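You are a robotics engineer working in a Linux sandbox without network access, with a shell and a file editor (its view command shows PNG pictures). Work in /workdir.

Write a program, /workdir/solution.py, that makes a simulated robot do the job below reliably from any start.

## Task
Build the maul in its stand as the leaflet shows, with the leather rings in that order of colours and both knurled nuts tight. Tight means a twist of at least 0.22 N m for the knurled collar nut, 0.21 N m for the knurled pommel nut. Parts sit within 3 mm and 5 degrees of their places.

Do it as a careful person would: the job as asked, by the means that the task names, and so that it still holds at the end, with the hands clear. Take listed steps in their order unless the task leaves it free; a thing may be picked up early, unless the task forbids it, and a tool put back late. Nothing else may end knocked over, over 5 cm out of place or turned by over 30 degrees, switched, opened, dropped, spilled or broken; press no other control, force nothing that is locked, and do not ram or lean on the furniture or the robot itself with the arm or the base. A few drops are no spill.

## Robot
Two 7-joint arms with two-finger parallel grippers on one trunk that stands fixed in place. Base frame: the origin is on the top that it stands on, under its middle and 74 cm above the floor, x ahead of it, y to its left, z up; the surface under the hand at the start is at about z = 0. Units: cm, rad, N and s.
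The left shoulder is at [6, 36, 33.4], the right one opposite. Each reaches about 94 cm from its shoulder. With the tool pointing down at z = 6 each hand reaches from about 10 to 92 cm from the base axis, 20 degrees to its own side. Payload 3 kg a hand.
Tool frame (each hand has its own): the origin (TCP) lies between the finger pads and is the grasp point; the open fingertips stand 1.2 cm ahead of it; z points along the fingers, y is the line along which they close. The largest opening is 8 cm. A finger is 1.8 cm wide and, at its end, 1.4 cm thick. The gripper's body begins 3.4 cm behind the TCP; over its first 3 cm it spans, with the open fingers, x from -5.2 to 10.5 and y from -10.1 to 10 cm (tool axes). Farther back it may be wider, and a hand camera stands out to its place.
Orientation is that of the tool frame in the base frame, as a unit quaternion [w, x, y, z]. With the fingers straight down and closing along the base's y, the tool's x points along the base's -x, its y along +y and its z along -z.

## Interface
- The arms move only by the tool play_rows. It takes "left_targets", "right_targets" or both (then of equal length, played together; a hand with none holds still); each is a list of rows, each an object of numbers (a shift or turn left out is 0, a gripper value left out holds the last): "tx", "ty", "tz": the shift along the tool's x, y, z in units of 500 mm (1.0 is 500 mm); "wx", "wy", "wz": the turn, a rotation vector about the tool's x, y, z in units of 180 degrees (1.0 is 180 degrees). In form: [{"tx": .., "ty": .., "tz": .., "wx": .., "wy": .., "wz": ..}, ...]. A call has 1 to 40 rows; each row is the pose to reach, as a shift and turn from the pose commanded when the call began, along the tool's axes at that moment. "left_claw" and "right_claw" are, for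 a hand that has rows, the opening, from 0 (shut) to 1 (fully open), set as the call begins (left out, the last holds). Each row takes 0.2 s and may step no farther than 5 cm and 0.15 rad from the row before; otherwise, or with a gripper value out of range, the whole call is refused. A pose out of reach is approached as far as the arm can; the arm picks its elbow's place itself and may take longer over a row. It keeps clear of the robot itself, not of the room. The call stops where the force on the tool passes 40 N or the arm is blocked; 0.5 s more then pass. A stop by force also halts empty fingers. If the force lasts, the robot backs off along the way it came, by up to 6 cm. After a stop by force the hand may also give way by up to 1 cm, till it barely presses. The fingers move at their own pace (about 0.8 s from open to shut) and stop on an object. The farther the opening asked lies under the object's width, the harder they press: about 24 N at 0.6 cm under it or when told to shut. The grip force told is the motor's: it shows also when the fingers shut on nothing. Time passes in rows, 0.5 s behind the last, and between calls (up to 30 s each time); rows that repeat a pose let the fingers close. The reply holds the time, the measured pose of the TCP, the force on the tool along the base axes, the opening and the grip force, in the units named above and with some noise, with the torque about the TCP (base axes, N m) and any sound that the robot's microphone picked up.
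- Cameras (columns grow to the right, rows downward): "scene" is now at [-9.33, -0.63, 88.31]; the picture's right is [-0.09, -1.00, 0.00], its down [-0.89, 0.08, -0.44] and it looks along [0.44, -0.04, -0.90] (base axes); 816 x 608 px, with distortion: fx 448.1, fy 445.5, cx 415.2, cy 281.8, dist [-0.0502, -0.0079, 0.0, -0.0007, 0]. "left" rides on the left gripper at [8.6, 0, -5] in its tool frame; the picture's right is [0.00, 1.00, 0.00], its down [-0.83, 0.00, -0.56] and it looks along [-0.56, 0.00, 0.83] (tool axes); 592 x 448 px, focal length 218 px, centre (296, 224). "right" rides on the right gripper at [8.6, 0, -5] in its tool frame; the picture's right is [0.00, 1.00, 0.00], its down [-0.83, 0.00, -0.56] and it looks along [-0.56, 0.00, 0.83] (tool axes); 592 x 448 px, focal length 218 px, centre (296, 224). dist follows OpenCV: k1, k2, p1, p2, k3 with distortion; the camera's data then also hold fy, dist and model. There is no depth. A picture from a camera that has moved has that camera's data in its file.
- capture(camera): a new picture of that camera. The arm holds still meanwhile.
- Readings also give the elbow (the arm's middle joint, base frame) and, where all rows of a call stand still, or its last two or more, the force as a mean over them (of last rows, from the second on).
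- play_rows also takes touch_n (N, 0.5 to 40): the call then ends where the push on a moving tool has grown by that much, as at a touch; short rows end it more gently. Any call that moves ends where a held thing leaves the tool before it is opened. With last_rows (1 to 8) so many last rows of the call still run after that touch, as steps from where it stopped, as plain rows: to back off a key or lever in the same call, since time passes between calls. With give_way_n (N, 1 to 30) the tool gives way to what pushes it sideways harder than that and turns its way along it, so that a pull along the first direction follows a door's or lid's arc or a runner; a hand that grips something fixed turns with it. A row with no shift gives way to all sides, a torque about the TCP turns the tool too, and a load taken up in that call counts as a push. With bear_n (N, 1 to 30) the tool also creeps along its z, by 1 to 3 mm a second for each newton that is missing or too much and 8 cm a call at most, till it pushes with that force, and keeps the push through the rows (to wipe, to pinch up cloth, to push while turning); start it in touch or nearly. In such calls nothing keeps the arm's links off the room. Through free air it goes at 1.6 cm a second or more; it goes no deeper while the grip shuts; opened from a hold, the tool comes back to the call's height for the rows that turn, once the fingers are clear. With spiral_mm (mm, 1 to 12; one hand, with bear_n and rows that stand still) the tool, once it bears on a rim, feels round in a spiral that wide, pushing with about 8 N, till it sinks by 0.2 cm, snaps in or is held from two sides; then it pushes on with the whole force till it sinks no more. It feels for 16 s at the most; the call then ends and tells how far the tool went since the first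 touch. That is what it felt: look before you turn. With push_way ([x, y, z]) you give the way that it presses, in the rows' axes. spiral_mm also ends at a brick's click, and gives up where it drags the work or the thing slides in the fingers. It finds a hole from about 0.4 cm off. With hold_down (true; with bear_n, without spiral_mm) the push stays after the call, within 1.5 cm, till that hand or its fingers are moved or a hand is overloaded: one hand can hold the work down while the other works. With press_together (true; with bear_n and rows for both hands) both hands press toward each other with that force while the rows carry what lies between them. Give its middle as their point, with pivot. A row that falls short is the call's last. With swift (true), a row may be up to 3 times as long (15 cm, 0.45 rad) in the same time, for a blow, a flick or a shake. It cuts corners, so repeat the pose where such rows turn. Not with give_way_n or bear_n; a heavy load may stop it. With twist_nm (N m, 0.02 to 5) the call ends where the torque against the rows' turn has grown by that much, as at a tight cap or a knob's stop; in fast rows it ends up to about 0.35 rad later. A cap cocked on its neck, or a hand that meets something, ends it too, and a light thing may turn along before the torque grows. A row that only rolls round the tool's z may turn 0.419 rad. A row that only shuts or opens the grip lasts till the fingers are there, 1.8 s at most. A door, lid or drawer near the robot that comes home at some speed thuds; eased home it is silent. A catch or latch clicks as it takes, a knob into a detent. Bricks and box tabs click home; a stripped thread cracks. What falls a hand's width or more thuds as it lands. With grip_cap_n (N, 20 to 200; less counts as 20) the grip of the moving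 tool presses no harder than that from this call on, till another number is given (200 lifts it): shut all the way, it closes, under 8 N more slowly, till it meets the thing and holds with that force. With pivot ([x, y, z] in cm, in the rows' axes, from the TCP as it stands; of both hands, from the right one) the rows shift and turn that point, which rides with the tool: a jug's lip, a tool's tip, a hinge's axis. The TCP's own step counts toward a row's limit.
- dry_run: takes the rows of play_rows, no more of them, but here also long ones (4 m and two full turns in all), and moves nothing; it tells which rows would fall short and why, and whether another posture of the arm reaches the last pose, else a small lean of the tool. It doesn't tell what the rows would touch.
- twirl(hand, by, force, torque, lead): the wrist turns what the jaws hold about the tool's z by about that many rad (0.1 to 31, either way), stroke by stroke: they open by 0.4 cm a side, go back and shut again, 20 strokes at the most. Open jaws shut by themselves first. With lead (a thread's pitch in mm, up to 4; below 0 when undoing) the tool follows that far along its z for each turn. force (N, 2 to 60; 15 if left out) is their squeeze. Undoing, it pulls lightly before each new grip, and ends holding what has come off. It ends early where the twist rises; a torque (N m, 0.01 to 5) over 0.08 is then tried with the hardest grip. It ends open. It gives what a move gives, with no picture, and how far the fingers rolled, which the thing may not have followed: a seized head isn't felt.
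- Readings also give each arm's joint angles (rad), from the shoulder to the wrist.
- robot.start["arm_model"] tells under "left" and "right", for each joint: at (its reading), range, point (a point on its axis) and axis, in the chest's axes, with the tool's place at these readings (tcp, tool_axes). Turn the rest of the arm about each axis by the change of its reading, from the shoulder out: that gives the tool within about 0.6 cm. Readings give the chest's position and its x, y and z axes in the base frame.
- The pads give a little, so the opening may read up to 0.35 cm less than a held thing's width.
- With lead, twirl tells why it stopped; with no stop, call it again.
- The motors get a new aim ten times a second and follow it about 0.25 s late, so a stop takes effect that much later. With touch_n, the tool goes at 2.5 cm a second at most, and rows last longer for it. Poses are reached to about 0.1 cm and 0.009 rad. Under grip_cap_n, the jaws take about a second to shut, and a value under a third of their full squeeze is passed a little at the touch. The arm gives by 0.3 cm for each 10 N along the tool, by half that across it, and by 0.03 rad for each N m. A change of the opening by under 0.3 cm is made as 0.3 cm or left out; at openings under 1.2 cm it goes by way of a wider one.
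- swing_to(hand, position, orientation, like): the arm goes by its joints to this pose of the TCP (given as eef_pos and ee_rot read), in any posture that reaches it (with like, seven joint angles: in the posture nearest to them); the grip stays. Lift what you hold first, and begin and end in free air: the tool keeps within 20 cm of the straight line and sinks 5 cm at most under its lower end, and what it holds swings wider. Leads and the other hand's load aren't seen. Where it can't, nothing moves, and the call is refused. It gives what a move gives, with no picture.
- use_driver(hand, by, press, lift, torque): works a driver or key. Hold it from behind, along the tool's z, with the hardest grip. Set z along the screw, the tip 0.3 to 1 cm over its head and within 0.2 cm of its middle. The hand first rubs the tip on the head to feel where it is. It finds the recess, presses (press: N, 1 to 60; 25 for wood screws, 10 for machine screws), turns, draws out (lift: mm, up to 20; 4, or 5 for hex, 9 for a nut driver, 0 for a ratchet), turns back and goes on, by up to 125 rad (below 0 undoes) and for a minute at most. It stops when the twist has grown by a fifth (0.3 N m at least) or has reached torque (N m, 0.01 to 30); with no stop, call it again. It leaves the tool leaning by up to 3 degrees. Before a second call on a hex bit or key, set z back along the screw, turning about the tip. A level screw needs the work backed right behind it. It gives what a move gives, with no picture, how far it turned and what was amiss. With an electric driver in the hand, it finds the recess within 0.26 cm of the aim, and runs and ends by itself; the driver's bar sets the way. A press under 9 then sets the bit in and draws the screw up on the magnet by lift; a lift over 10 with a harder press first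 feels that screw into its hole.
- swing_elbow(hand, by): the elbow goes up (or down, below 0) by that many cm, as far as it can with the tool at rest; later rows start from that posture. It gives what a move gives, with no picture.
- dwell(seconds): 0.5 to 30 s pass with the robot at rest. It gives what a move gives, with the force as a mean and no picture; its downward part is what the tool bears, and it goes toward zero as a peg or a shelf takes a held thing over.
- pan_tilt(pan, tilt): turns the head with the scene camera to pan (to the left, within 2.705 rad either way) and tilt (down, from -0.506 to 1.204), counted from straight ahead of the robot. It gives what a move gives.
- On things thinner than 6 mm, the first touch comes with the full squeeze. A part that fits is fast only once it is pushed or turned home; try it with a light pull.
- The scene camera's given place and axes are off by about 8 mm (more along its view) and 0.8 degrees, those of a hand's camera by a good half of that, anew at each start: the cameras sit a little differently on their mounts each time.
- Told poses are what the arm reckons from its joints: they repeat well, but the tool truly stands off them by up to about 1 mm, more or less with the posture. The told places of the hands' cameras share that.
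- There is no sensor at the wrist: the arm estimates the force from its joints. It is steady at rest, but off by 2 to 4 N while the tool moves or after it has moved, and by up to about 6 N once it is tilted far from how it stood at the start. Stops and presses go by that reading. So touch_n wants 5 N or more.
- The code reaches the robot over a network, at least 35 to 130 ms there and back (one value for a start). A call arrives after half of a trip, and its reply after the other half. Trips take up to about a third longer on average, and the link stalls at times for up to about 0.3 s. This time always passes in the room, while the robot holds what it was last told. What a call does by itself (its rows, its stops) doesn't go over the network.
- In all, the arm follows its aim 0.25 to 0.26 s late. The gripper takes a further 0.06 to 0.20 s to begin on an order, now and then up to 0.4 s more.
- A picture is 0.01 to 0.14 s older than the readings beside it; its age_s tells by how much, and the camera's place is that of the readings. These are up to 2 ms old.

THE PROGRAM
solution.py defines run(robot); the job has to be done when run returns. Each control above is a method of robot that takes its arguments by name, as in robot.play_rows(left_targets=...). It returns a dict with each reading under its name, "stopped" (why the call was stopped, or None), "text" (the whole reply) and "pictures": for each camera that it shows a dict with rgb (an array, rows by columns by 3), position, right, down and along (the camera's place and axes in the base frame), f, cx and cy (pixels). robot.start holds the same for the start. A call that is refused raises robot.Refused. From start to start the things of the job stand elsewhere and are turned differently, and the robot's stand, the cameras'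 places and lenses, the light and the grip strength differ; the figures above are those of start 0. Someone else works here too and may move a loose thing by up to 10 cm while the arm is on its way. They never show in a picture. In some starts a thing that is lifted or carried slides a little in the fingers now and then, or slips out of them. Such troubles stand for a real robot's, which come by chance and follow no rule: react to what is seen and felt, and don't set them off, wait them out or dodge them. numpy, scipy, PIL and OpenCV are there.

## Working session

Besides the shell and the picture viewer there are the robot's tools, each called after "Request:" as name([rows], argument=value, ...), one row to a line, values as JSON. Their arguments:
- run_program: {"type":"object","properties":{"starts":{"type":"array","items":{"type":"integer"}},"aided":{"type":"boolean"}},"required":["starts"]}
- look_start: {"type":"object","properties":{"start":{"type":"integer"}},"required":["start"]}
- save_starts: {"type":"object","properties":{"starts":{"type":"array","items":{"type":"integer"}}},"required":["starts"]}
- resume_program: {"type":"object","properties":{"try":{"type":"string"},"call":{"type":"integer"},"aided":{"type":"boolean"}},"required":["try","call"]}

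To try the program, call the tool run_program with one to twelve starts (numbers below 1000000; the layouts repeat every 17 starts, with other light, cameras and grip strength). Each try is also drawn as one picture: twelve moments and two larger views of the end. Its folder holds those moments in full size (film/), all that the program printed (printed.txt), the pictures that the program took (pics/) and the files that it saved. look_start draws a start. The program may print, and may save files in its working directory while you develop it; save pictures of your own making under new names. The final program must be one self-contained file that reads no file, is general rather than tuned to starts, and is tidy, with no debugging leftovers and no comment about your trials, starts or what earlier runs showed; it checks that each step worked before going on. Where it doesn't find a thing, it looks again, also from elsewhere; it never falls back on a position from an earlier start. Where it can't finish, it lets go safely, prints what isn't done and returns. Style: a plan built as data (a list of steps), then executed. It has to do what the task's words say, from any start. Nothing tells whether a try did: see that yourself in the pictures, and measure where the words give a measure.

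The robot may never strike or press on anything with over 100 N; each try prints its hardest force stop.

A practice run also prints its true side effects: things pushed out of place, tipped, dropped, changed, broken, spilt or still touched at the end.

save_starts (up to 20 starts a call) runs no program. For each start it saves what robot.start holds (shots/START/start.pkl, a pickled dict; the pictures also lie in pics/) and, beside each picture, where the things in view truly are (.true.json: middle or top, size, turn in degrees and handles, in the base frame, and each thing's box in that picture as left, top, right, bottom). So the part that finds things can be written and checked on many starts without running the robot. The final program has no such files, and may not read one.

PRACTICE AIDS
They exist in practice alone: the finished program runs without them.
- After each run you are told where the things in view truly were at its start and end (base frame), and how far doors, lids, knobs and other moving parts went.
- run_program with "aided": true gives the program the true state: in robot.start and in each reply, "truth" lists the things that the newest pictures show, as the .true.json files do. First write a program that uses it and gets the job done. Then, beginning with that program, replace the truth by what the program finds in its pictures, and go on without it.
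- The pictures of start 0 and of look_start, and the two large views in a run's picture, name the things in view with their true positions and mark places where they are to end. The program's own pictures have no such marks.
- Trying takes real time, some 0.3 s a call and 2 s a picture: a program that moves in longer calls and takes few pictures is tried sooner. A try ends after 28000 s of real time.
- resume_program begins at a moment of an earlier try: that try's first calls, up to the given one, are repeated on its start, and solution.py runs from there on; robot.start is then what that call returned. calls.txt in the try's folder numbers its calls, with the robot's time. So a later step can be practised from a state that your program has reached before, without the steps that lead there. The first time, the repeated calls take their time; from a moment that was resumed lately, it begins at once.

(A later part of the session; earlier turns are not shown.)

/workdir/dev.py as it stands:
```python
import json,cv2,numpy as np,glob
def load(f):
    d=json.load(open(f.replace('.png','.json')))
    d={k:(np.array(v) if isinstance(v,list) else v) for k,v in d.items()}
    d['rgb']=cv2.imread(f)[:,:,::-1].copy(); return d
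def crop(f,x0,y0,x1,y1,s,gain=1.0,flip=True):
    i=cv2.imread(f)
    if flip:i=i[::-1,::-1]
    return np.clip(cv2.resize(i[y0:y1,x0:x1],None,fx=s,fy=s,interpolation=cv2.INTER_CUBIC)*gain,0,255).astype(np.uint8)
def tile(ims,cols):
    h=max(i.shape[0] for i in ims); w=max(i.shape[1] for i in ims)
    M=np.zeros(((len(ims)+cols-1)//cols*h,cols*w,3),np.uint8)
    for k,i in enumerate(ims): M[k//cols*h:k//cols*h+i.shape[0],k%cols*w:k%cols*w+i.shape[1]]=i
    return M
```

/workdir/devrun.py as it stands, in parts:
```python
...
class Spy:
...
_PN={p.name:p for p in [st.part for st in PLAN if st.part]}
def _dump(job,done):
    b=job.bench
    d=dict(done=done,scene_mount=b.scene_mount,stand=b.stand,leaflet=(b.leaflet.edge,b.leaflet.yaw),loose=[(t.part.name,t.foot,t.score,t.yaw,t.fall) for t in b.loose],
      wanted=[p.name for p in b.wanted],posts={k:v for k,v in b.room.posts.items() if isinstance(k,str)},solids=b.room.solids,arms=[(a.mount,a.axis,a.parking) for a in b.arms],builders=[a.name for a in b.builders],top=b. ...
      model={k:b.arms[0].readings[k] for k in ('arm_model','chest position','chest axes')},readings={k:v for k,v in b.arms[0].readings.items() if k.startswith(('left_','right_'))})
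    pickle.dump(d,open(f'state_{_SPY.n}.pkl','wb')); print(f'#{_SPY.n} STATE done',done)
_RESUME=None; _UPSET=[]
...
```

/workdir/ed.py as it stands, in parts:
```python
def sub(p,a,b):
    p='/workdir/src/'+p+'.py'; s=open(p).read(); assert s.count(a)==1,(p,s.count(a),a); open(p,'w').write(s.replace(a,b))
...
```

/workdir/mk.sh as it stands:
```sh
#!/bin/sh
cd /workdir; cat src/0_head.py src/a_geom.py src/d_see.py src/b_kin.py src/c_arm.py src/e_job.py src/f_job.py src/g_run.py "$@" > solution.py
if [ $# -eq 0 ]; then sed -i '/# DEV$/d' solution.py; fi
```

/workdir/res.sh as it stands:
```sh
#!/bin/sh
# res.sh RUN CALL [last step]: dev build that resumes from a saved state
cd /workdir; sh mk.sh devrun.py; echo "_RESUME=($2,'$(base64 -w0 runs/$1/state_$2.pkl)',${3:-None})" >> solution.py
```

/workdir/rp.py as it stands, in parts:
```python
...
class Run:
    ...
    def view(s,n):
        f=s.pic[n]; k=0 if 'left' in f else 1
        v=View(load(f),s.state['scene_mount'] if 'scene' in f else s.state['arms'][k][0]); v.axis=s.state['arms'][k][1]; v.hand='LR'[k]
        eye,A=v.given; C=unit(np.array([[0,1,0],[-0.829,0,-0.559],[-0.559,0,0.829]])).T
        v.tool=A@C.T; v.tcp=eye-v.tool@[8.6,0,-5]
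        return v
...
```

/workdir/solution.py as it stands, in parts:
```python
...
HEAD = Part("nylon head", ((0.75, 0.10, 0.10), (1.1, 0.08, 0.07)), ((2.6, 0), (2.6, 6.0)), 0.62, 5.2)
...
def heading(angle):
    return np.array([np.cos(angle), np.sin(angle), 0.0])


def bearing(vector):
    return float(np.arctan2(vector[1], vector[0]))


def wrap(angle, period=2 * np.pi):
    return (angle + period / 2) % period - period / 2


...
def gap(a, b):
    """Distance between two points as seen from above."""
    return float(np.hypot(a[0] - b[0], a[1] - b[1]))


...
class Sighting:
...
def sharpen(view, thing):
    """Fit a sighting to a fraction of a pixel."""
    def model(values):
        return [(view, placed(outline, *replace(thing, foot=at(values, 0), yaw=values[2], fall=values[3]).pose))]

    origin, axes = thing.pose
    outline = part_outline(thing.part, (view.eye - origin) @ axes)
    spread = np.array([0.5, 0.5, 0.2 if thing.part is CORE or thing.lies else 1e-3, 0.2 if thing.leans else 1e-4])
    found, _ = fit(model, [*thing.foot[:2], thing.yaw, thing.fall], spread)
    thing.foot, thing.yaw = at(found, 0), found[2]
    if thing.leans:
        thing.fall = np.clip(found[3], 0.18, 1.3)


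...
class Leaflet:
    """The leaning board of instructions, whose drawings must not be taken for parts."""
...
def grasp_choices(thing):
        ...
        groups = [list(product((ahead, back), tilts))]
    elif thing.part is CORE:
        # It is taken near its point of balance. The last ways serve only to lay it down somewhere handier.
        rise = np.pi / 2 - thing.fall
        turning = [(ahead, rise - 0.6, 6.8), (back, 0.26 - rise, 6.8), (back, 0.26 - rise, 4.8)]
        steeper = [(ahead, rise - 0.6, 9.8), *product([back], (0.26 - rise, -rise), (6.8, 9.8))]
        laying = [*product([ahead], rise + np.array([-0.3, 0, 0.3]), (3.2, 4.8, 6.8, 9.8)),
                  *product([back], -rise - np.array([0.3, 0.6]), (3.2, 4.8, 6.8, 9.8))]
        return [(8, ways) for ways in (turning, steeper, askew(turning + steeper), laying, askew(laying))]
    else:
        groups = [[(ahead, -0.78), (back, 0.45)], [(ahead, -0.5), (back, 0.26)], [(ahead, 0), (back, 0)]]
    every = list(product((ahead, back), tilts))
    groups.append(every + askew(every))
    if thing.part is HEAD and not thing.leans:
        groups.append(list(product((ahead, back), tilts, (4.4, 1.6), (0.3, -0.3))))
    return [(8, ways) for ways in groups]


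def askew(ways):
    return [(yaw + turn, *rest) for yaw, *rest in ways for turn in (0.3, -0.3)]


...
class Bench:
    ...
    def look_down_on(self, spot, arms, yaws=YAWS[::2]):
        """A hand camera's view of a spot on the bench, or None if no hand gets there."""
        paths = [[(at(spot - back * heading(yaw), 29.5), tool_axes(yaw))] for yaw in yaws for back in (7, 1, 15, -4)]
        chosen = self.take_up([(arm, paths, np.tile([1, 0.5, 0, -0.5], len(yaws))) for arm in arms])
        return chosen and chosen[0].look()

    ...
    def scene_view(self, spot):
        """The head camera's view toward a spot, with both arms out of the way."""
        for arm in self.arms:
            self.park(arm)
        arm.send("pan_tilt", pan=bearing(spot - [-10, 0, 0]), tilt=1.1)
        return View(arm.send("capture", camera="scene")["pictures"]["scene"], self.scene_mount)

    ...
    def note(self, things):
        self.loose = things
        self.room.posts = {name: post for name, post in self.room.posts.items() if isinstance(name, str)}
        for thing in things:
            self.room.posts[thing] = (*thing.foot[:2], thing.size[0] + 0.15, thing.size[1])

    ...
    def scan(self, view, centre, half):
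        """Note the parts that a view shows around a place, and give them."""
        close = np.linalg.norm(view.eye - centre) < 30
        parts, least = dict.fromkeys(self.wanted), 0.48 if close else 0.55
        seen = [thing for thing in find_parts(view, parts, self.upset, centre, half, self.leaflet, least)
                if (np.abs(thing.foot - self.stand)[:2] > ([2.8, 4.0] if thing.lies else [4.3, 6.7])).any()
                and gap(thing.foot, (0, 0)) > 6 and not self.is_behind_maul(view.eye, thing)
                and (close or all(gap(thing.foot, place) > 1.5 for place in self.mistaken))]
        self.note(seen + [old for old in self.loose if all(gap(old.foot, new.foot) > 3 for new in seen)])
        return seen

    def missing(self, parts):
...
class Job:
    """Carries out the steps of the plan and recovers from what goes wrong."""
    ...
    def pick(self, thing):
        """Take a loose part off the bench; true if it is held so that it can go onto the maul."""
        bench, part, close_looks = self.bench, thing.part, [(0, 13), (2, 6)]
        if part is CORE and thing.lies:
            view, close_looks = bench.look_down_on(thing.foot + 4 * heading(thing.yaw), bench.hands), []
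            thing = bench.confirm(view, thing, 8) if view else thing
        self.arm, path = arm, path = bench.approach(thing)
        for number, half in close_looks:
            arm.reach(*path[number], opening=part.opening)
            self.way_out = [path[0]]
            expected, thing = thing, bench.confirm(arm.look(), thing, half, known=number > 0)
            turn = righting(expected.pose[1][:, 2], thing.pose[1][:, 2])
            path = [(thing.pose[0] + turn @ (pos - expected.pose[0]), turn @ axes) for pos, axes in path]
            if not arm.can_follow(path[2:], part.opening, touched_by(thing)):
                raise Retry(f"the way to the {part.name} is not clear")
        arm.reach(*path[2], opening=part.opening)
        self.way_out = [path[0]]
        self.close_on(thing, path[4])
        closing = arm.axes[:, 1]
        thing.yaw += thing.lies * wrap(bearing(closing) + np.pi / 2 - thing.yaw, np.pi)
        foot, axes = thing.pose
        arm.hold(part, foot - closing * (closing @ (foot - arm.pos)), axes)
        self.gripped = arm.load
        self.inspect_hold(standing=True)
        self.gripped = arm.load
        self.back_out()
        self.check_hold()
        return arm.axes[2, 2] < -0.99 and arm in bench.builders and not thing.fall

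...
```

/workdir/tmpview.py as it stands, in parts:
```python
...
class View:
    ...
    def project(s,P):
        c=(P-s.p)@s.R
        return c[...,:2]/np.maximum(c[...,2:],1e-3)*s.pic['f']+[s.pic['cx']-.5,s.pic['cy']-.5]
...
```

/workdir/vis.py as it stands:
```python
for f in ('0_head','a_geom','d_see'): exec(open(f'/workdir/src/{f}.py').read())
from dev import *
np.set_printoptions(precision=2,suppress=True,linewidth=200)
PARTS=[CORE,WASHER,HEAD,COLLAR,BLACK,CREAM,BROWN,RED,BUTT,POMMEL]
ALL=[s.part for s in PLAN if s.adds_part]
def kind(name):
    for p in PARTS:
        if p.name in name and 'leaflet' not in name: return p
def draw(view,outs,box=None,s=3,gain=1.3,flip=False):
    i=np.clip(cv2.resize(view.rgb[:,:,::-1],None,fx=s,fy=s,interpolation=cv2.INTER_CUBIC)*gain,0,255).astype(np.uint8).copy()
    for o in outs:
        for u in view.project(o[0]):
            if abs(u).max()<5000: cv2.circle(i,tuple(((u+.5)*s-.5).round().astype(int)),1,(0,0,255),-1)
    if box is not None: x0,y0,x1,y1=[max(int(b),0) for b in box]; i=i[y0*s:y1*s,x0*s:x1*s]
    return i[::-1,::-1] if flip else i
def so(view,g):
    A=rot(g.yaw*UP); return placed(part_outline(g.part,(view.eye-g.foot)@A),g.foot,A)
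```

```bash
cd /workdir && cat devrun.py; cat t90.py; cat st.py; cat rp.py; cat ed.py; ls runs | tail -30; ls runs/081_start14 | head -30
```

```text
# ---- dev hooks
import time as _t
np.set_printoptions(precision=2,suppress=True,linewidth=200)
_LOG=open('log.txt','w'); _print=print
def print(*a):
    _print(*a,file=_LOG,flush=True)
    if isinstance(a[0],str) and any(k in a[0] for k in ('trying again','Not done','built','!!','not felt')): _print(f'#{_SPY.n}',*a)
class Spy:
    def __init__(s,robot): s.r=robot; s.start=robot.start; s.Refused=robot.Refused; s.n=0; s.truth=[]; s.odd=None
    def __getattr__(s,k):
        def f(**a):
            try: t=getattr(s.r,k)(**a)
            except s.r.Refused as e:
                print(f'#{s.n} REFUSED',k,{x:np.round(y,2).tolist() for x,y in a.items() if x in ('position','like','orientation')},str(e)[:200]); raise
            s.n+=1
            if k=='capture':
                s.truth=t.get('truth',[])
                odd=[(x['name'],x['centre'],x['tilt']) for x in s.truth if x.get('tilt',0)>15 and 'leaflet' not in x['name']]
                if odd and odd!=getattr(s,'odd',None): print(f'#{s.n} ODD',odd); s.odd=odd
            h=a.get('hand') or ('left' if 'left_targets' in a else 'right' if 'right_targets' in a else None)
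            extra=[l[:170] for l in t['text'].split('\n') if not l.startswith(('stops so far','left_','right_','clock','chest','head pan','left joints','right joints','taken')) and 'every row is in reach' not in l]
            if h and 'clock' in t and k!='dry_run' and extra:
                print(f"#{s.n} {t['clock']} {k[:5]} {h[0]}",t[h+'_eef_pos'],'F',t[h+'_force'],'w',t[h+'_width'],*extra)
            elif extra and k!='capture': print(f'#{s.n}',k,*extra)
            return t
        return f
def _true(part,near):
    T=[t for t in _SPY.truth if part.name in t['name'] and 'leaflet' not in t['name']]
    if not T: return ''
    t=min(T,key=lambda t:np.linalg.norm(np.array(t['centre'])-near)); return f"TRUE {t['centre']} yaw {t['yaw']} tilt {t['tilt']} z {t['foot_top_z']}"
def _wrap(name,show):
    f=globals()[name]
    def g(*a,**k):
        r=f(*a,**k); print(f'#{_SPY.n}',name,*show(r,*a)); return r
    globals()[name]=g
_wrap('calibrate',lambda r,v,*a:(len(v),r[0][:3],(r[0][3:]*1000).round(1),r[1],round(r[2],2)))
_cf=Bench.confirm
def _confirm(b,v,t,h,**k):
    t=_cf(b,v,t,h,**k); print(f'#{_SPY.n} sharpen',t.part.name,t.foot,round(float(np.degrees(t.yaw)),1),round(float(t.score),2),'fall',round(t.fall,2),_true(t.part,t.foot)); return t
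Bench.confirm=_confirm
_wrap('find_parts',lambda r,v,p,u,*a:([(t.part.name[:5],t.foot[:2].round(1).tolist(),round(float(t.score),2),round(float(t.yaw),2),round(t.fall,1)) for t in r if t.part in u],))
_wrap('find_held',lambda r,v,p,f,A,tcp,tool,st:(p.name,'foot',r[0],'intool',(r[0]-tcp)@tool,'lean',np.degrees(r[1][:,2]@tool)[:2].round(1),'yaw',round(np.degrees(bearing(r[1][:,0])),1),_true(p,r[0])))
_wrap('sits_at',lambda r,v,p,f,lf:(p.name,f[2],r,_true(p,f)))
_wrap('find_axis',lambda r,v,o,ax:(r-ax,))
_wrap('find_gap',lambda r,v,p,f:(p.name,r if r is None else round(r,2),_true(p,f)))
import pickle,base64
_KEYS=('scene_mount','stand','leaflet','loose','mistaken','wanted')
_PN={p.name:p for p in [st.part for st in PLAN if st.part]}
def _dump(job,done):
    b=job.bench
    d=dict(done=done,scene_mount=b.scene_mount,stand=b.stand,leaflet=(b.leaflet.edge,b.leaflet.yaw),loose=[(t.part.name,t.foot,t.score,t.yaw,t.fall) for t in b.loose],
      wanted=[p.name for p in b.wanted],posts={k:v for k,v in b.room.posts.items() if isinstance(k,str)},solids=b.room.solids,arms=[(a.mount,a.axis,a.parking) for a in b.arms],builders=[a.name for a in b.builders],top=b.stack_top,
      model={k:b.arms[0].readings[k] for k in ('arm_model','chest position','chest axes')},readings={k:v for k,v in b.arms[0].readings.items() if k.startswith(('left_','right_'))})
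    pickle.dump(d,open(f'state_{_SPY.n}.pkl','wb')); print(f'#{_SPY.n} STATE done',done)
_RESUME=None; _UPSET=[]
_FAST=lambda s:False
_co=Job.carry_out; _done=[0]
def _carry_out(job,step):
    if _RESUME and not job.bench.builders: job.bench.prepare()
    ok=_co(job,step); _done[0]+=1
    if ok: _dump(job,_done[0])
    return ok
Job.carry_out=_carry_out
_run=run
def run(robot):
    global _SPY
    _SPY=Spy(robot); t=_t.process_time()
    if _RESUME:
        d=pickle.loads(base64.b64decode(_RESUME[1])); _SPY.n=_RESUME[0]; _SPY.start={**d['model'],**d['readings'],**robot.start}
        def prep(b):
            b.scene_mount,b.stand,b.leaflet,b.wanted=d['scene_mount'],d['stand'],Leaflet(*d['leaflet']),[_PN[n] for n in d['wanted']]
            b.room.posts,b.room.solids=d['posts'],d['solids']; b.note([Sighting(_PN[n],*r) for n,*r in d['loose']])
            b.stack_top=d.get('top',0); b.builders=[a for a in b.arms if a.name in d['builders']]
            for a,v in zip(b.arms,d['arms']): a.mount,a.axis,a.parking=v
            b.upset=set(_UPSET); b.note([t for t in b.loose if t.part not in _UPSET])
        Bench.prepare=prep; _done[0]=d['done']; PLAN[:]=PLAN[d['done']:_RESUME[2]]
    if _FAST(robot.start):
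        PLAN[:]=[st if st.seat<10.5 else Step(st.action,st.part,st.seat+1.05) for st in PLAN if 'tighten' not in st.action and st.part not in (BUTT,POMMEL)]
    _run(_SPY)
    T=_SPY.capture(camera='scene').get('truth',[]); _print('cpu',round(_t.process_time()-t),'calls',_SPY.n)
_rc=Job.recover
def _recover(job):
    lost=bool(job.arm and job.arm.load and not job.holds(job.gripped.part))
    if lost: job.back_out(); _dump(job,_done[0]); print('lost',job.gripped.part.name)
    _rc(job)
Job.recover=_recover
"""cases of a drop run: (dir, call, part, sighting) and what blocks them"""
from st import *
from builtins import print as _p
import re,glob,sys,collections
def cases(run,want='FAIL'):
    for d in sorted(glob.glob(f'runs/{run}_start*')):
        L=open(d+'/log.txt').read().split('\n')
        for i,l in enumerate(L):
            m=re.match(r'TRIAL (\d+) (.....?) ',l)
            if not m or want not in l: continue
            n=int(m[1]); part=next(p for p in PARTS if p.name.startswith(m[2][:4])); S=[]
            for k in L[:i]:
                f=re.match(r'#(\d+) find_parts (.*)',k)
                if f and int(f[1])>=n: S+=[s for s in eval(f[2]) if s[0]==part.name[:5]]
            t=re.search(r'true \((\[.*?\]), (\d+)',l); true=np.array(eval(t[1])) if t else None
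            near=[s for s in S if true is None or gap(s[1],true)<1.5]
            s=max(near,key=lambda s:s[2]) if near else None
            yield d,n,part,true,t and int(t[2]),s and Sighting(part,at(s[1],0),s[2],s[3],np.pi/2 if s[4]==1.6 and part is not CORE else CORE.falls[0] if s[4]==1.6 else np.pi if s[4]>3 else s[4]),l
def feasible(b,th,extra=[]):
    return any(arm.rank([grasp_path(th,s,*w) for w in ways],th.part.opening,touched_by(th)+extra,0,12) for s,ways in grasp_choices(th) for arm in b.hands)
def setup(d,n,th):
    job,b=from_state(f'{d}/state_{n}.pkl')
    for a in b.arms: b.park(a)
    b.note([t for t in b.loose if gap(t.foot,th.foot)>3]+[th]); return job,b
if __name__=='__main__':
  for k,(d,n,part,true,tilt,th,l) in enumerate(cases('081')):
    if k%2!=int(sys.argv[1]): continue
    if not th: _p(d[14:],n,part.name[:5],true,tilt,'never seen'); continue
    job,b=setup(d,n,th); ok=feasible(b,th); why=[]
    if not ok:
        nb=[t for t in b.loose if t is not th and gap(t.foot,th.foot)<14]
        for lab,ig in (('parts',nb),('leaflet',['leaflet']),('maul',list(MAUL)),('stand',['stand']),('fingers',['fingers']),('mast',['mast','mast foot','mast bracket'])):
            if feasible(b,th,ig): why.append(lab)
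    _p(d[14:],n,part.name[:5],th.foot[:2],'t',tilt,'yaw',th.yaw,'fall',round(th.fall,1),'sc',th.score,'n',len(b.loose),'FEAS' if ok else why,[(t.part.name[:5],round(gap(t.foot,th.foot),1)) for t in b.loose if 0<gap(t.foot,th.foot)<6],flush=True)
exec(open('/workdir/sim.py').read().split("if __name__")[0])
PN={p.name:p for p in PARTS}
def from_state(f):
    d=pickle.load(open(f,'rb')); R=Fake(17); R.start={**d['model'],**d['readings']}; R.r=dict(R.start)
    R.ch={h:Chain(R.start['arm_model'][h],np.array(R.start['chest position']),np.array(R.start['chest axes'])) for h in('left','right')}
    job=Job(R); b=job.bench
    b.scene_mount,b.stand,b.leaflet,b.wanted=d['scene_mount'],d['stand'],Leaflet(*d['leaflet']),[PN[n] for n in d['wanted']]
    b.room.posts,b.room.solids=d['posts'],d['solids']; b.note([Sighting(PN[n],f,s,y,*r) for n,f,s,y,*r in d['loose']])
    b.stack_top=d.get('top',0); b.builders=[a for a in b.arms if a.name in d['builders']]
    for a,v in zip(b.arms,d['arms']): a.mount,a.axis,a.parking=v
    return job,b
"""replay helper: pictures of a run by call number, with calibrated mounts"""
from vis import *
import pickle,os,re
class Run:
    def __init__(s,name):
        s.d=f'/workdir/runs/{name}/'
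        st=sorted(glob.glob(s.d+'state_*.pkl'),key=lambda f:int(re.findall(r'state_(\d+)',f)[0]))
        s.state=pickle.load(open(st[0],'rb'))
        caps=[int(l.split()[0]) for l in open(s.d+'calls.txt') if 'capture' in l]
        pics=sorted((f for f in glob.glob(s.d+'pics/*.png') if not os.path.basename(f).startswith('000')),key=lambda f:int(os.path.basename(f).split('_')[0]))
        s.pic=dict(zip(caps[-len(pics):],pics)); s.log=open(s.d+'log.txt').read().split('\n')
    def view(s,n):
        f=s.pic[n]; k=0 if 'left' in f else 1
        v=View(load(f),s.state['scene_mount'] if 'scene' in f else s.state['arms'][k][0]); v.axis=s.state['arms'][k][1]; v.hand='LR'[k]
        eye,A=v.given; C=unit(np.array([[0,1,0],[-0.829,0,-0.559],[-0.559,0,0.829]])).T
        v.tool=A@C.T; v.tcp=eye-v.tool@[8.6,0,-5]
        return v
    def lines(s,key):
        for l in s.log:
            m=re.match(r'#(\d+) '+key+r' ?(.*)',l)
            if m: yield int(m[1]),m[2]
def truth(l):
    m=re.search(r'TRUE \[(.*?)\] yaw (\S+) tilt (\S+) z \[(.*?)\]',l)
    return (np.array(eval(m[1])),float(m[2]),float(m[3]),eval(m[4])) if m else None
def kindof(l): return next(p for p in PARTS if l.startswith(p.name))
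def zoom(v,outs,centre,half=40,s=6,gain=1.3):
    c=v.project(centre); return draw(v,outs,(c[0]-half,c[1]-half,c[0]+half,c[1]+half),s,gain,True)
def sub(p,a,b):
    p='/workdir/src/'+p+'.py'; s=open(p).read(); assert s.count(a)==1,(p,s.count(a),a); open(p,'w').write(s.replace(a,b))
def block(p,start,end,new):
    p='/workdir/src/'+p+'.py'; s=open(p).read(); assert s.count(start)==1,(p,start); a=s.index(start); b=s.index(end,a) if end else len(s); open(p,'w').write(s[:a]+new+s[b:])
077_start728
077_start729
077_start730
078_start723
079_start307
079_start723
079_start816
079_start817
079_start820
079_start821
079_start822
079_start825
079_start828
079_start829
079_start830
079_start832
080_start821
080_start830
081_start0
081_start1
081_start10
081_start12
081_start14
081_start16
081_start2
081_start3
081_start4
081_start6
081_start7
081_start9
calls.txt
film.png
log.txt
printed.txt
solution.py
state_115.pkl
state_393.pkl
state_613.pkl
state_661.pkl
state_68.pkl
state_744.pkl
state_828.pkl
state_946.pkl
```

```bash
cd /workdir && grep -a TRIAL runs/081_start*/log.txt | grep -a "core\|nylon" | sed 's/runs.081_//; s/.log.txt:#[0-9]* TRIAL//; s/.log.txt:TRIAL//' | cut -c1-230
```

```text
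start0 113 core leaf true ([30.6, 0.8, 1.8], 90) rel [-5.3, -3.7, 1.8] leaf -20.5 OK 1 ['the core is not where it was seen']
start0 187 core stand true ([35.6, 15.1, 10.2], 0) rel [-0.3, 10.6, 10.2] leaf -15.5 OK 0 []
start0 303 nylon part true ([35.6, -18.1, 2.6], 90) rel [-0.3, -22.6, 2.6] leaf -15.5 FAIL 7 ['no hand can get at the nylon head', 'the nylon head is not where it was seen', 'the way to the nylon head is not clear']
start1 85 core leaf true ([33.7, 25.2, 1.6], 91) rel [-2.1, 20.6, 1.6] leaf -17.7 OK 0 []
start1 152 core any true ([30.4, 9.2, 1.1], 94) rel [-5.4, 4.6, 1.1] leaf -21.0 OK 0 []
start1 248 nylon part true ([46.5, -9.1, 2.6], 90) rel [10.7, -13.7, 2.6] leaf -4.9 FAIL 7 ['no hand can get at the nylon head', 'the nylon head is not where it was seen']
start10 137 core any true ([47.3, -2.7, 1.1], 94) rel [11.3, -7.2, 1.1] leaf -3.9 FAIL 7 ['no hand can get at the core', 'the core is not where it was seen']
start10 333 nylon part true ([40.2, -43.1, 2.6], 90) rel [4.2, -47.6, 2.6] leaf -11.0 OK 0 []
start10 382 nylon leaf true ([40.4, -9.3, 3.5], 168) rel [4.4, -13.8, 3.5] leaf -10.8 OK 0 []
start12 88 core leaf true ([45.3, 18.6, 10.2], 0) rel [9.2, 4.1, 10.2] leaf -4.4 OK 0 []
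start12 113 core any true ([28.6, 41.5, 1.1], 94) rel [-7.5, 27.0, 1.1] leaf -21.1 FAIL 7 ['the core has not met the bench', 'the core is not where it was seen']
start14 115 core leaf true ([29.5, 26.3, 1.1], 94) rel [-1.5, 16.8, 1.1] leaf -16.7 FAIL 7 ['no core is to be seen', 'the core is not where it was seen']
start14 393 nylon leaf true ([36.5, 17.8, 2.6], 90) rel [5.5, 8.3, 2.6] leaf -9.7 FAIL 7 ['no hand can get at the nylon head', 'no nylon head is to be seen']
start16 145 core leaf true ([22.6, 28.7, 1.1], 94) rel [-13.4, -15.8, 1.1] leaf -25.0 OK 0 []
start16 204 core any true ([39.8, 56.8, 1.4], 92) rel [3.8, 12.3, 1.4] leaf -7.8 OK 5 ['the core is not where it was seen']
start16 348 nylon stand true ([45.1, 34.4, 2.6], 90) rel [9.1, -10.1, 2.6] leaf -2.5 FAIL 7 ['no hand can get at the nylon head', 'the fingers met something on their way to th']
start2 115 core leaf true ([38.5, 19.4, 10.2], 0) rel [7.5, 9.8, 10.2] leaf -6.9 OK 0 []
start2 141 core stand true ([35.1, -2.3, 10.2], 0) rel [4.1, -11.9, 10.2] leaf -10.3 OK 0 []
start2 213 nylon stand true ([19.4, 41.3, 2.6], 90) rel [-11.6, 31.7, 2.6] leaf -26.0 OK 0 []
start2 260 nylon part true ([32.5, 19.2, 2.6], 90) rel [1.5, 9.6, 2.6] leaf -12.9 OK 0 []
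start3 108 core leaf true ([35.1, -13.0, 10.2], 0) rel [-0.8, -17.5, 10.2] leaf -14.8 OK 0 []
start3 132 core leaf true ([33.8, -7.9, 1.1], 94) rel [-2.1, -12.4, 1.1] leaf -16.1 OK 0 []
start3 246 nylon stand true ([45.7, 14.3, 2.5], 90) rel [9.8, 9.8, 2.5] leaf -4.2 OK 1 ['the nylon head is not where it was seen']
start3 297 nylon leaf true ([8.5, 0.9, 2.6], 90) rel [-27.4, -3.6, 2.6] leaf -41.4 FAIL 7 ['no hand can get at the nylon head']
start4 203 core any true ([17.1, -1.3, 1.1], 94) rel [-19.0, -5.7, 1.1] leaf -32.6 FAIL 7 ['no core is to be seen', 'the core is not where it was seen']
start4 423 nylon stand true unseen rel  leaf  OK 3 ['no hand can get at the nylon head', 'the nylon head is not where it was seen', 'the way to the nylon head is not clear']
start4 464 nylon part true ([23.0, 19.1, 3.0], 0) rel [-13.1, 14.7, 3.0] leaf -26.7 OK 0 []
start6 112 core leaf true ([35.6, 10.2, 1.6], 90) rel [-0.4, 5.6, 1.6] leaf -16.8 FAIL 7 ['no core is to be seen', 'no hand can get at the core']
start6 337 nylon stand true ([-5.9, 18.8, 2.5], 90) rel [-41.9, 14.2, 2.5] leaf -58.3 FAIL 7 ['no hand can get at the nylon head', 'the nylon head is not where it was seen']
start7 88 core leaf true ([43.8, 20.7, 10.2], 0) rel [7.9, 16.2, 10.2] leaf -6.5 OK 0 []
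start7 113 core leaf true ([32.3, 28.7, 1.1], 94) rel [-3.6, 24.2, 1.1] leaf -18.0 OK 2 ['no core is to be seen', 'the core is not where it was seen']
start7 299 nylon leaf true ([21.6, 23.0, 3.0], 180) rel [-14.3, 18.5, 3.0] leaf -28.7 FAIL 7 ['no hand can get at the nylon head', 'the nylon head has slipped out of the finger', 'the nylon head is not where it was seen', 'the way
start9 319 core leaf true ([35.1, 0.7, 10.2], 0) rel [9.1, -3.9, 10.2] leaf -6.1 OK 0 []
start9 345 core leaf true ([26.3, -12.9, 10.2], 0) rel [0.3, -17.5, 10.2] leaf -14.9 OK 0 []
start9 452 nylon leaf true ([2.5, -9.0, 2.6], 90) rel [-23.5, -13.6, 2.6] leaf -38.7 FAIL 7 ['no hand can get at the nylon head']
```

```bash
cd /workdir && cp -r src src_081 && cat src/b_kin.py | sed -n 95,156p; cat sim.py | head -80; cat simall.sh
```

```text
        """Centres of the balls in each posture, and their radii."""
        link, centres, radii = map(np.array, zip(*balls))
        turns, shifts = self.links(q)
        return np.einsum("...sij,sj->...si", turns[..., link, :, :], centres) + shifts[..., link, :], radii


def ball_gaps(centres, radii, others, other_radii):
    """Smallest gap between two sets of balls, for each posture."""
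    square = ((centres ** 2).sum(-1)[..., None] + (others ** 2).sum(-1)[..., None, :]
              - 2 * centres @ np.swapaxes(others, -1, -2))
    return (np.sqrt(np.maximum(square, 0)) - radii[:, None] - other_radii).min((-1, -2))


def find_way(nodes, free):
    """The nodes that lead from the first node to the second by free steps, with corners cut; or none."""
    costs = ((nodes[:, None] - nodes) ** 2).sum(2) + 0.2
    known = set()
    for _ in range(150):
        before = dijkstra(costs, indices=1, return_predecessors=True)[1]
        if before[0] < 0:
            break
        way = [0]
        while way[-1] != 1:
            way.append(before[way[-1]])
        for a, b in set(zip(way, way[1:])) - known:
            known.add((a, b))
            if not free(nodes[a], nodes[b]):
                costs[a, b] = costs[b, a] = np.inf
        if np.isfinite(costs[way[:-1], way[1:]]).all():
            stops = [0]
            while stops[-1] != 1:
                stops.append(next(b for b in way[::-1] if free(nodes[stops[-1]], nodes[b])))
            return list(nodes[stops[1:]])
    return []


def solid(origin, yaw, faces):
    """A convex body from faces given as (outward normal, a point on the face) in its own axes."""
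    turn = rot([0, 0, yaw])
    normals = unit(np.array([face[0] for face in faces], float)) @ turn.T
    points = np.array([face[1] for face in faces], float) @ turn.T + at(origin, 0)
    return normals, (normals * points).sum(1)


class Room:
    """What the arms keep clear of: upright posts (x, y, radius, top) and convex solids."""

    def __init__(self):
        self.posts = {}
        self.solids = {}

    def gaps(self, centres, radii, ignore=()):
        least = np.full(centres.shape[:-1], 50.0)
        for name, (x, y, radius, top) in self.posts.items():
            if name not in ignore:
                out, over = np.hypot(centres[..., 0] - x, centres[..., 1] - y) - radius, centres[..., 2] - top
                outside = np.hypot(np.maximum(out, 0), np.maximum(over, 0))
                least = np.minimum(least, outside + np.minimum(np.maximum(out, over), 0))
        for name, (normals, offsets) in self.solids.items():
            if name not in ignore:
                least = np.minimum(least, (centres @ normals.T - offsets).max(-1))
        return (least - radii).min(-1)
"""kinematic stand-in for the whole plan: true vision, no physics"""
exec(open('/workdir/fake.py').read())
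for f in ('f_job','g_run'): exec(open(f'/workdir/src/{f}.py').read())
import os
_p=print; LOG=[]
def print(*a):
    if isinstance(a[0],str) and ('trying' in a[0] or 'Not done' in a[0]): LOG.append(a[0].replace('; trying again','')[:70])
class V: eye=np.array([0,0,50.])
Arm.look=lambda s:V
find_held=lambda v,p,f,A,*a:(f,A)
find_axis=lambda v,o,ax:ax
sits_at=lambda *a:True
GAP=[0]
def find_gap(v,n,s):
    GAP[0]^=1; return 0.2*GAP[0]
Job.holds=lambda s,p,*a:True
Bench.confirm=lambda s,v,t,h,**k:t
Bench.survey=lambda s,*a:None
Arm.moment=property(lambda s:np.array([0,0,0.5*(s.width<1)]))
Fake.twirl=lambda s,**a:dict(s.r,stopped='twist',text='')
_lower=Job.lower
def lower(s,t,low,f,pace=0):
    h=_lower(s,t,0 if low<0 else low,f); return h
Job.lower=lower
_app=Bench.approach
def app(s,t):
    arm,path=_app(s,t); tl=np.arccos(np.clip(-path[0][1][2,2],-1,1))
    if tl>0.1 or arm not in s.builders: LOG.append(f'<{t.part.name[:5]} {t.foot[:2].round()} {arm.name[0]} {tl:.1f}>')
    return arm,path
Bench.approach=app
_br=Job.bring
def br(s,st,*a):
    g=_br(s,st,*a)
    if st.guided and not g: LOG.append(f'UNGUIDED {st.part.name[:7]} {s.arm.name[0]}')
    return g
Job.bring=br
def make(n,things=None,L=None,stand=None):
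    job=Job(Fake([k for k in (n+17,n+34,510+n,493+n) if os.path.exists(f'/workdir/shots/{k}/start.pkl')][0])); b=job.bench
    T,L0=layout(n); things=things or T; L=L or L0
    def prep():
        b.stand=STAND[n] if stand is None else stand; b.leaflet=L
        b.set_walls(b.stand[0]+36.5,b.stand[1]-109)
        b.room.solids["stand"]=box(b.stand,(-3.4,-5.8,0),(3.4,5.8,2)); b.room.solids["next leaflet"]=board(b.stand+[14.5,0,0],0,-200,-52)
        b.room.solids["leaflet"]=board(L.edge,L.yaw,-22,22)
        for a in b.arms: a.axis=b.stand; a.reach(at(a.pos,36))
        b.room.solids["u"]=box((0,0),(-10,-200,0),(200,200,22))
        for a in b.arms: b.park(a)
        del b.room.solids['u']; b.note(things)
        for arm in b.arms[::-1]:
            if b.take_up([(arm,[[(at(arm.axis+2*heading(y),z),tool_axes(y)) for z in (28,21,14,8)] for y in YAWS],0)]): b.builders.append(arm)
    b.prepare=prep
    return job
def go(job,name):
    LOG.clear(); t=time.process_time()
    for st in PLAN:
        if st.adds_part and job.bench.missing([st.part]): LOG.append('?'+st.part.name[:5]); job.bench.wanted.remove(st.part); continue
        if not job.carry_out(st):
            LOG.append(f'FAIL {st} '+str([x.foot[:2].round(1) for x in job.bench.loose if x.part is st.part])); job.arm and setattr(job.arm,'load',None)
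    job.finish()
    out=[]
    for l in LOG:
        if os.environ.get('Q') and l[0]=='<': continue
        if out and out[-1][0]==l: out[-1][1]+=1
        else: out.append([l,1])
    _p(name,''.join(a.name[0] for a in job.bench.builders),f'{time.process_time()-t:.0f}s',*[l+(f' x{k}' if k>1 else '') for l,k in out],sep=' | ',flush=True)
if __name__=='__main__':
    for n in map(int,sys.argv[1:]): go(make(n),n)
export OMP_NUM_THREADS=1 OPENBLAS_NUM_THREADS=1; (python3 t40.py 0 1 2 3 4 5 6 7 8 9 > v/s1.txt 2>&1 &  python3 t40.py 10 11 12 13 14 15 16 > v/s2.txt 2>&1; wait); cat v/s1.txt v/s2.txt | cut -c1-520
```

```bash
cd /workdir && cat > e15.py <<'EOF'
from ed import *
sub('e_job','''        self.note(seen + [old for old in self.loose if all(gap(old.foot, new.foot) > 3 for new in seen)])
        return seen
''','''        surplus = self.surplus(self.updated_by(seen))
        known = self.updated_by([thing for thing in seen if thing not in surplus])
        self.note([thing for thing in known if thing not in surplus])
        return seen

    def updated_by(self, seen):
        return seen + [old for old in self.loose if all(gap(old.foot, new.foot) > 3 for new in seen)]

    def surplus(self, things):
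        """The toppled ones that must be tricks of the eye, since all of their kind show more plainly elsewhere."""
        return [thing for thing in things if thing.fall and self.wanted.count(thing.part)
                <= sum(other.part is thing.part and other.score > thing.score for other in things)]
''')
sub('e_job','''    else:
        groups = [[(ahead, -0.78), (back, 0.45)], [(ahead, -0.5), (back, 0.26)], [(ahead, 0), (back, 0)]]
    every = list(product((ahead, back), tilts))
    groups.append(every + askew(every))
    if thing.part is HEAD and not thing.leans:
        groups.append(list(product((ahead, back), tilts, (4.4, 1.6), (0.3, -0.3))))
    return [(8, ways) for ways in groups]
''','''    elif thing.part is HEAD:
        # Either end may become its top, and it is best taken near that end.
        turning = [(yaw, tilt, 3 - 1.4 * np.sign(tilt + 0.1) * np.cos(yaw - ahead)) for yaw, tilt in every]
        rolled = [(*way, roll) for way in turning for roll in (0.3, -0.3)]
        laying = [(*way, along, roll) for way in every for along in (1.6, 4.4) for roll in (0, 0.3, -0.3)]
        groups = [[way for way in turning if abs(way[1] + 0.15) > least] for least in (0.5, 0.3, 0)]
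        groups += [rolled + askew(turning), laying + askew(rolled)]
    else:
        groups = [[(ahead, -0.78), (back, 0.45)], [(ahead, -0.5), (back, 0.26)], every, askew(every)]
    return [(8, ways) for ways in groups]
''')
sub('e_job','''    if thing.leans:
        groups = [list(product((ahead, back), tilts))]
''','''    every = list(product((ahead, back), tilts))
    if thing.leans:
        groups = [every, askew(every)]
''')
sub('e_job','''        return [(8, ways) for ways in (turning, steeper, askew(turning + steeper), laying, askew(laying))]
''','''        groups = [turning, steeper, askew(turning + steeper), laying, askew(laying)]
''')
sub('f_job','''        thing.yaw += thing.lies * wrap(bearing(closing) + np.pi / 2 - thing.yaw, np.pi)
''','''        if thing.lies:
            thing.yaw += wrap(bearing(closing) + np.pi / 2 - thing.yaw, np.pi)
            thing.yaw += thing.period * ((arm.pos - thing.foot) @ heading(thing.yaw) < 0)
''')
EOF
python3 e15.py; cat t40.py; cat > probe4.py <<'EOF'

def run(robot):
    global _SPY
    _SPY=Spy(robot)
    d=pickle.loads(base64.b64decode(_RESUME[1])); _SPY.n=_RESUME[0]; _SPY.start={**d['model'],**d['readings'],**robot.start}
    job=Job(_SPY); b=job.bench
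    b.scene_mount,b.stand,b.leaflet,b.wanted=d['scene_mount'],d['stand'],Leaflet(*d['leaflet']),[_PN[n] for n in d['wanted']]
    b.room.posts,b.room.solids=d['posts'],d['solids']; b.note([Sighting(_PN[n],*r) for n,*r in d['loose']])
    for a,v in zip(b.arms,d['arms']): a.mount,a.axis,a.parking=v
    _dump(job,3)
    b.scene_view(b.stand); t=[t for t in _SPY.truth if 'core' in t['name']]; _print(t)
    for y in (0,1.6,3.1):
        b.look_down_on(np.array(t[0]['centre']),b.hands,y+np.array([-.3,0,.3])); _print(_SPY.n)
EOF
sh res.sh 081_start14 115; cat probe4.py >> solution.py
```

```text
exec(open('/workdir/sim.py').read().split("if __name__")[0])
_sw=Arm.swing
def sw(s,g,p=None):
    r=_sw(s,g,p)
    if not r: LOG.append(f'noroute {s.name[0]} {s.pos.round()}->{s.chain.tool(g)[0].round()} load {s.load and s.load.part.name[:5]} c{s.clearance(np.array([s.joints,g])).round(1).tolist()}')
    return r
Arm.swing=sw
_cf=Arm.can_follow
def cf(s,path,o=None,ig=()):
    r=_cf(s,path,o,ig)
    if not r: LOG.append(f'cf{len(path)} {s.name[0]} {s.joints} '+str(s.trace(s.joints[None],np.array([[p for p,_ in path]]),np.array([[a for _,a in path]]),o,ig)[1][:,0]))
    return r
Arm.can_follow=cf
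for n in map(int,sys.argv[1:]): go(make(n),n)
```

Request:
resume_program(try="081_start14", call=115, aided=true)

```text
start 14: the program ran to its end; ended at 228 s after 18 calls; force stops 0; side effects: none; picture: runs/082_start14/film.png
truly, at the start (base frame, cm): maul core middle [23.8, 37.4, 10.2], turned 91.0 degrees; wide brass washer middle [40.2, -9.0, 0.4], turned -29.0 degrees; nylon head middle [25.2, 24.6, 3.0], turned -99.0 degrees; black leather ring middle [50.6, -19.0, 0.5], turned 123.0 degrees; cream leather ring middle [13.0, 15.6, 0.5], turned 136.0 degrees; brown leather ring middle [27.2, -12.5, 0.5], turned 123.0 degrees; brown leather ring middle [20.3, -4.1, 0.5], turned 14.0 degrees; red leather ring middle [9.3, 2.2, 0.5], turned -147.0 degrees; brown leather ring middle [20.6, 12.8, 0.5], turned -115.0 degrees; brown leather ring middle [35.6, -2.2, 0.5], turned -164.0 degrees; cream leather ring middle [35.1, -19.0, 0.5], turned 80.0 degrees; black leather ring middle [16.2, -14.2, 0.5], turned 106.0 degrees; butt plate middle [35.8, 37.5, 0.4], turned -129.0 degrees; knurled collar nut middle [36.9, 29.4, 0.8], turned 134.0 degrees; knurled pommel nut middle [37.7, 3.3, 1.1], turned -87.0 degrees; maul leaflet middle [55.5, 6.9, 13.3], turned -88.0 degrees
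truly, at the end (base frame, cm): maul core middle [29.5, 26.3, 1.1], turned 53.0 degrees; wide brass washer middle [40.2, -9.0, 0.4], turned -29.0 degrees; nylon head middle [25.2, 24.6, 3.0], turned -99.0 degrees; black leather ring middle [50.6, -19.0, 0.5], turned 123.0 degrees; cream leather ring middle [13.0, 15.6, 0.5], turned 136.0 degrees; brown leather ring middle [27.2, -12.5, 0.5], turned 123.0 degrees; brown leather ring middle [20.3, -4.1, 0.5], turned 14.0 degrees; red leather ring middle [9.3, 2.2, 0.5], turned -147.0 degrees; brown leather ring middle [20.6, 12.8, 0.5], turned -115.0 degrees; brown leather ring middle [35.6, -2.2, 0.5], turned -164.0 degrees; cream leather ring middle [35.1, -19.0, 0.5], turned 80.0 degrees; black leather ring middle [16.2, -14.2, 0.5], turned 106.0 degrees; butt plate middle [35.8, 37.5, 0.4], turned -129.0 degrees; knurled collar nut middle [36.9, 29.4, 0.8], turned 134.0 degrees; knurled pommel nut middle [37.7, 3.3, 1.1], turned -87.0 degrees; maul leaflet middle [55.5, 6.9, 13.3], turned -88.0 degrees
[{'name': 'maul core', 'centre': [29.5, 26.3, 1.1], 'size': [3.4, 3.9, 20.4], 'yaw': 53.0, 'tilt': 94, 'foot_top_z': [-2.2, 4.3]}]
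128
131
133
```

```bash
cd /workdir && ls runs/082_start14/pics | tail -12; cat vis.py | head -40; cat > t91.py <<'EOF'
from rp import *
R=Run('082_start14'); ims=[]
for n in list(R.pic)[-4:]:
    v=R.view(n); c=v.project(np.array([29.5,26.3,1.1])); h=60 if 'scene' in R.pic[n] else 90
    im=v.rgb[max(0,int(c[1]-h)):int(c[1]+h),max(0,int(c[0]-h)):int(c[0]+h)]
    ims.append(cv2.resize(im,(480,480),interpolation=cv2.INTER_CUBIC))
cv2.imwrite('v/a.png',np.hstack(ims)[...,::-1].clip(0,255))
EOF
python3 t91.py
```

```text
149_scene.json
149_scene.png
156_right.json
156_right.png
159_right.json
159_right.png
161_right.json
161_right.png
for f in ('0_head','a_geom','d_see'): exec(open(f'/workdir/src/{f}.py').read())
from dev import *
np.set_printoptions(precision=2,suppress=True,linewidth=200)
PARTS=[CORE,WASHER,HEAD,COLLAR,BLACK,CREAM,BROWN,RED,BUTT,POMMEL]
ALL=[s.part for s in PLAN if s.adds_part]
def kind(name):
    for p in PARTS:
        if p.name in name and 'leaflet' not in name: return p
def draw(view,outs,box=None,s=3,gain=1.3,flip=False):
    i=np.clip(cv2.resize(view.rgb[:,:,::-1],None,fx=s,fy=s,interpolation=cv2.INTER_CUBIC)*gain,0,255).astype(np.uint8).copy()
    for o in outs:
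        for u in view.project(o[0]):
            if abs(u).max()<5000: cv2.circle(i,tuple(((u+.5)*s-.5).round().astype(int)),1,(0,0,255),-1)
    if box is not None: x0,y0,x1,y1=[max(int(b),0) for b in box]; i=i[y0*s:y1*s,x0*s:x1*s]
    return i[::-1,::-1] if flip else i
def so(view,g):
    A=rot(g.yaw*UP); return placed(part_outline(g.part,(view.eye-g.foot)@A),g.foot,A)[ WARN:0@0.730] global loadsave.cpp:1063 imwrite_ Unsupported depth image for selected encoder is fallbacked to CV_8U.
```

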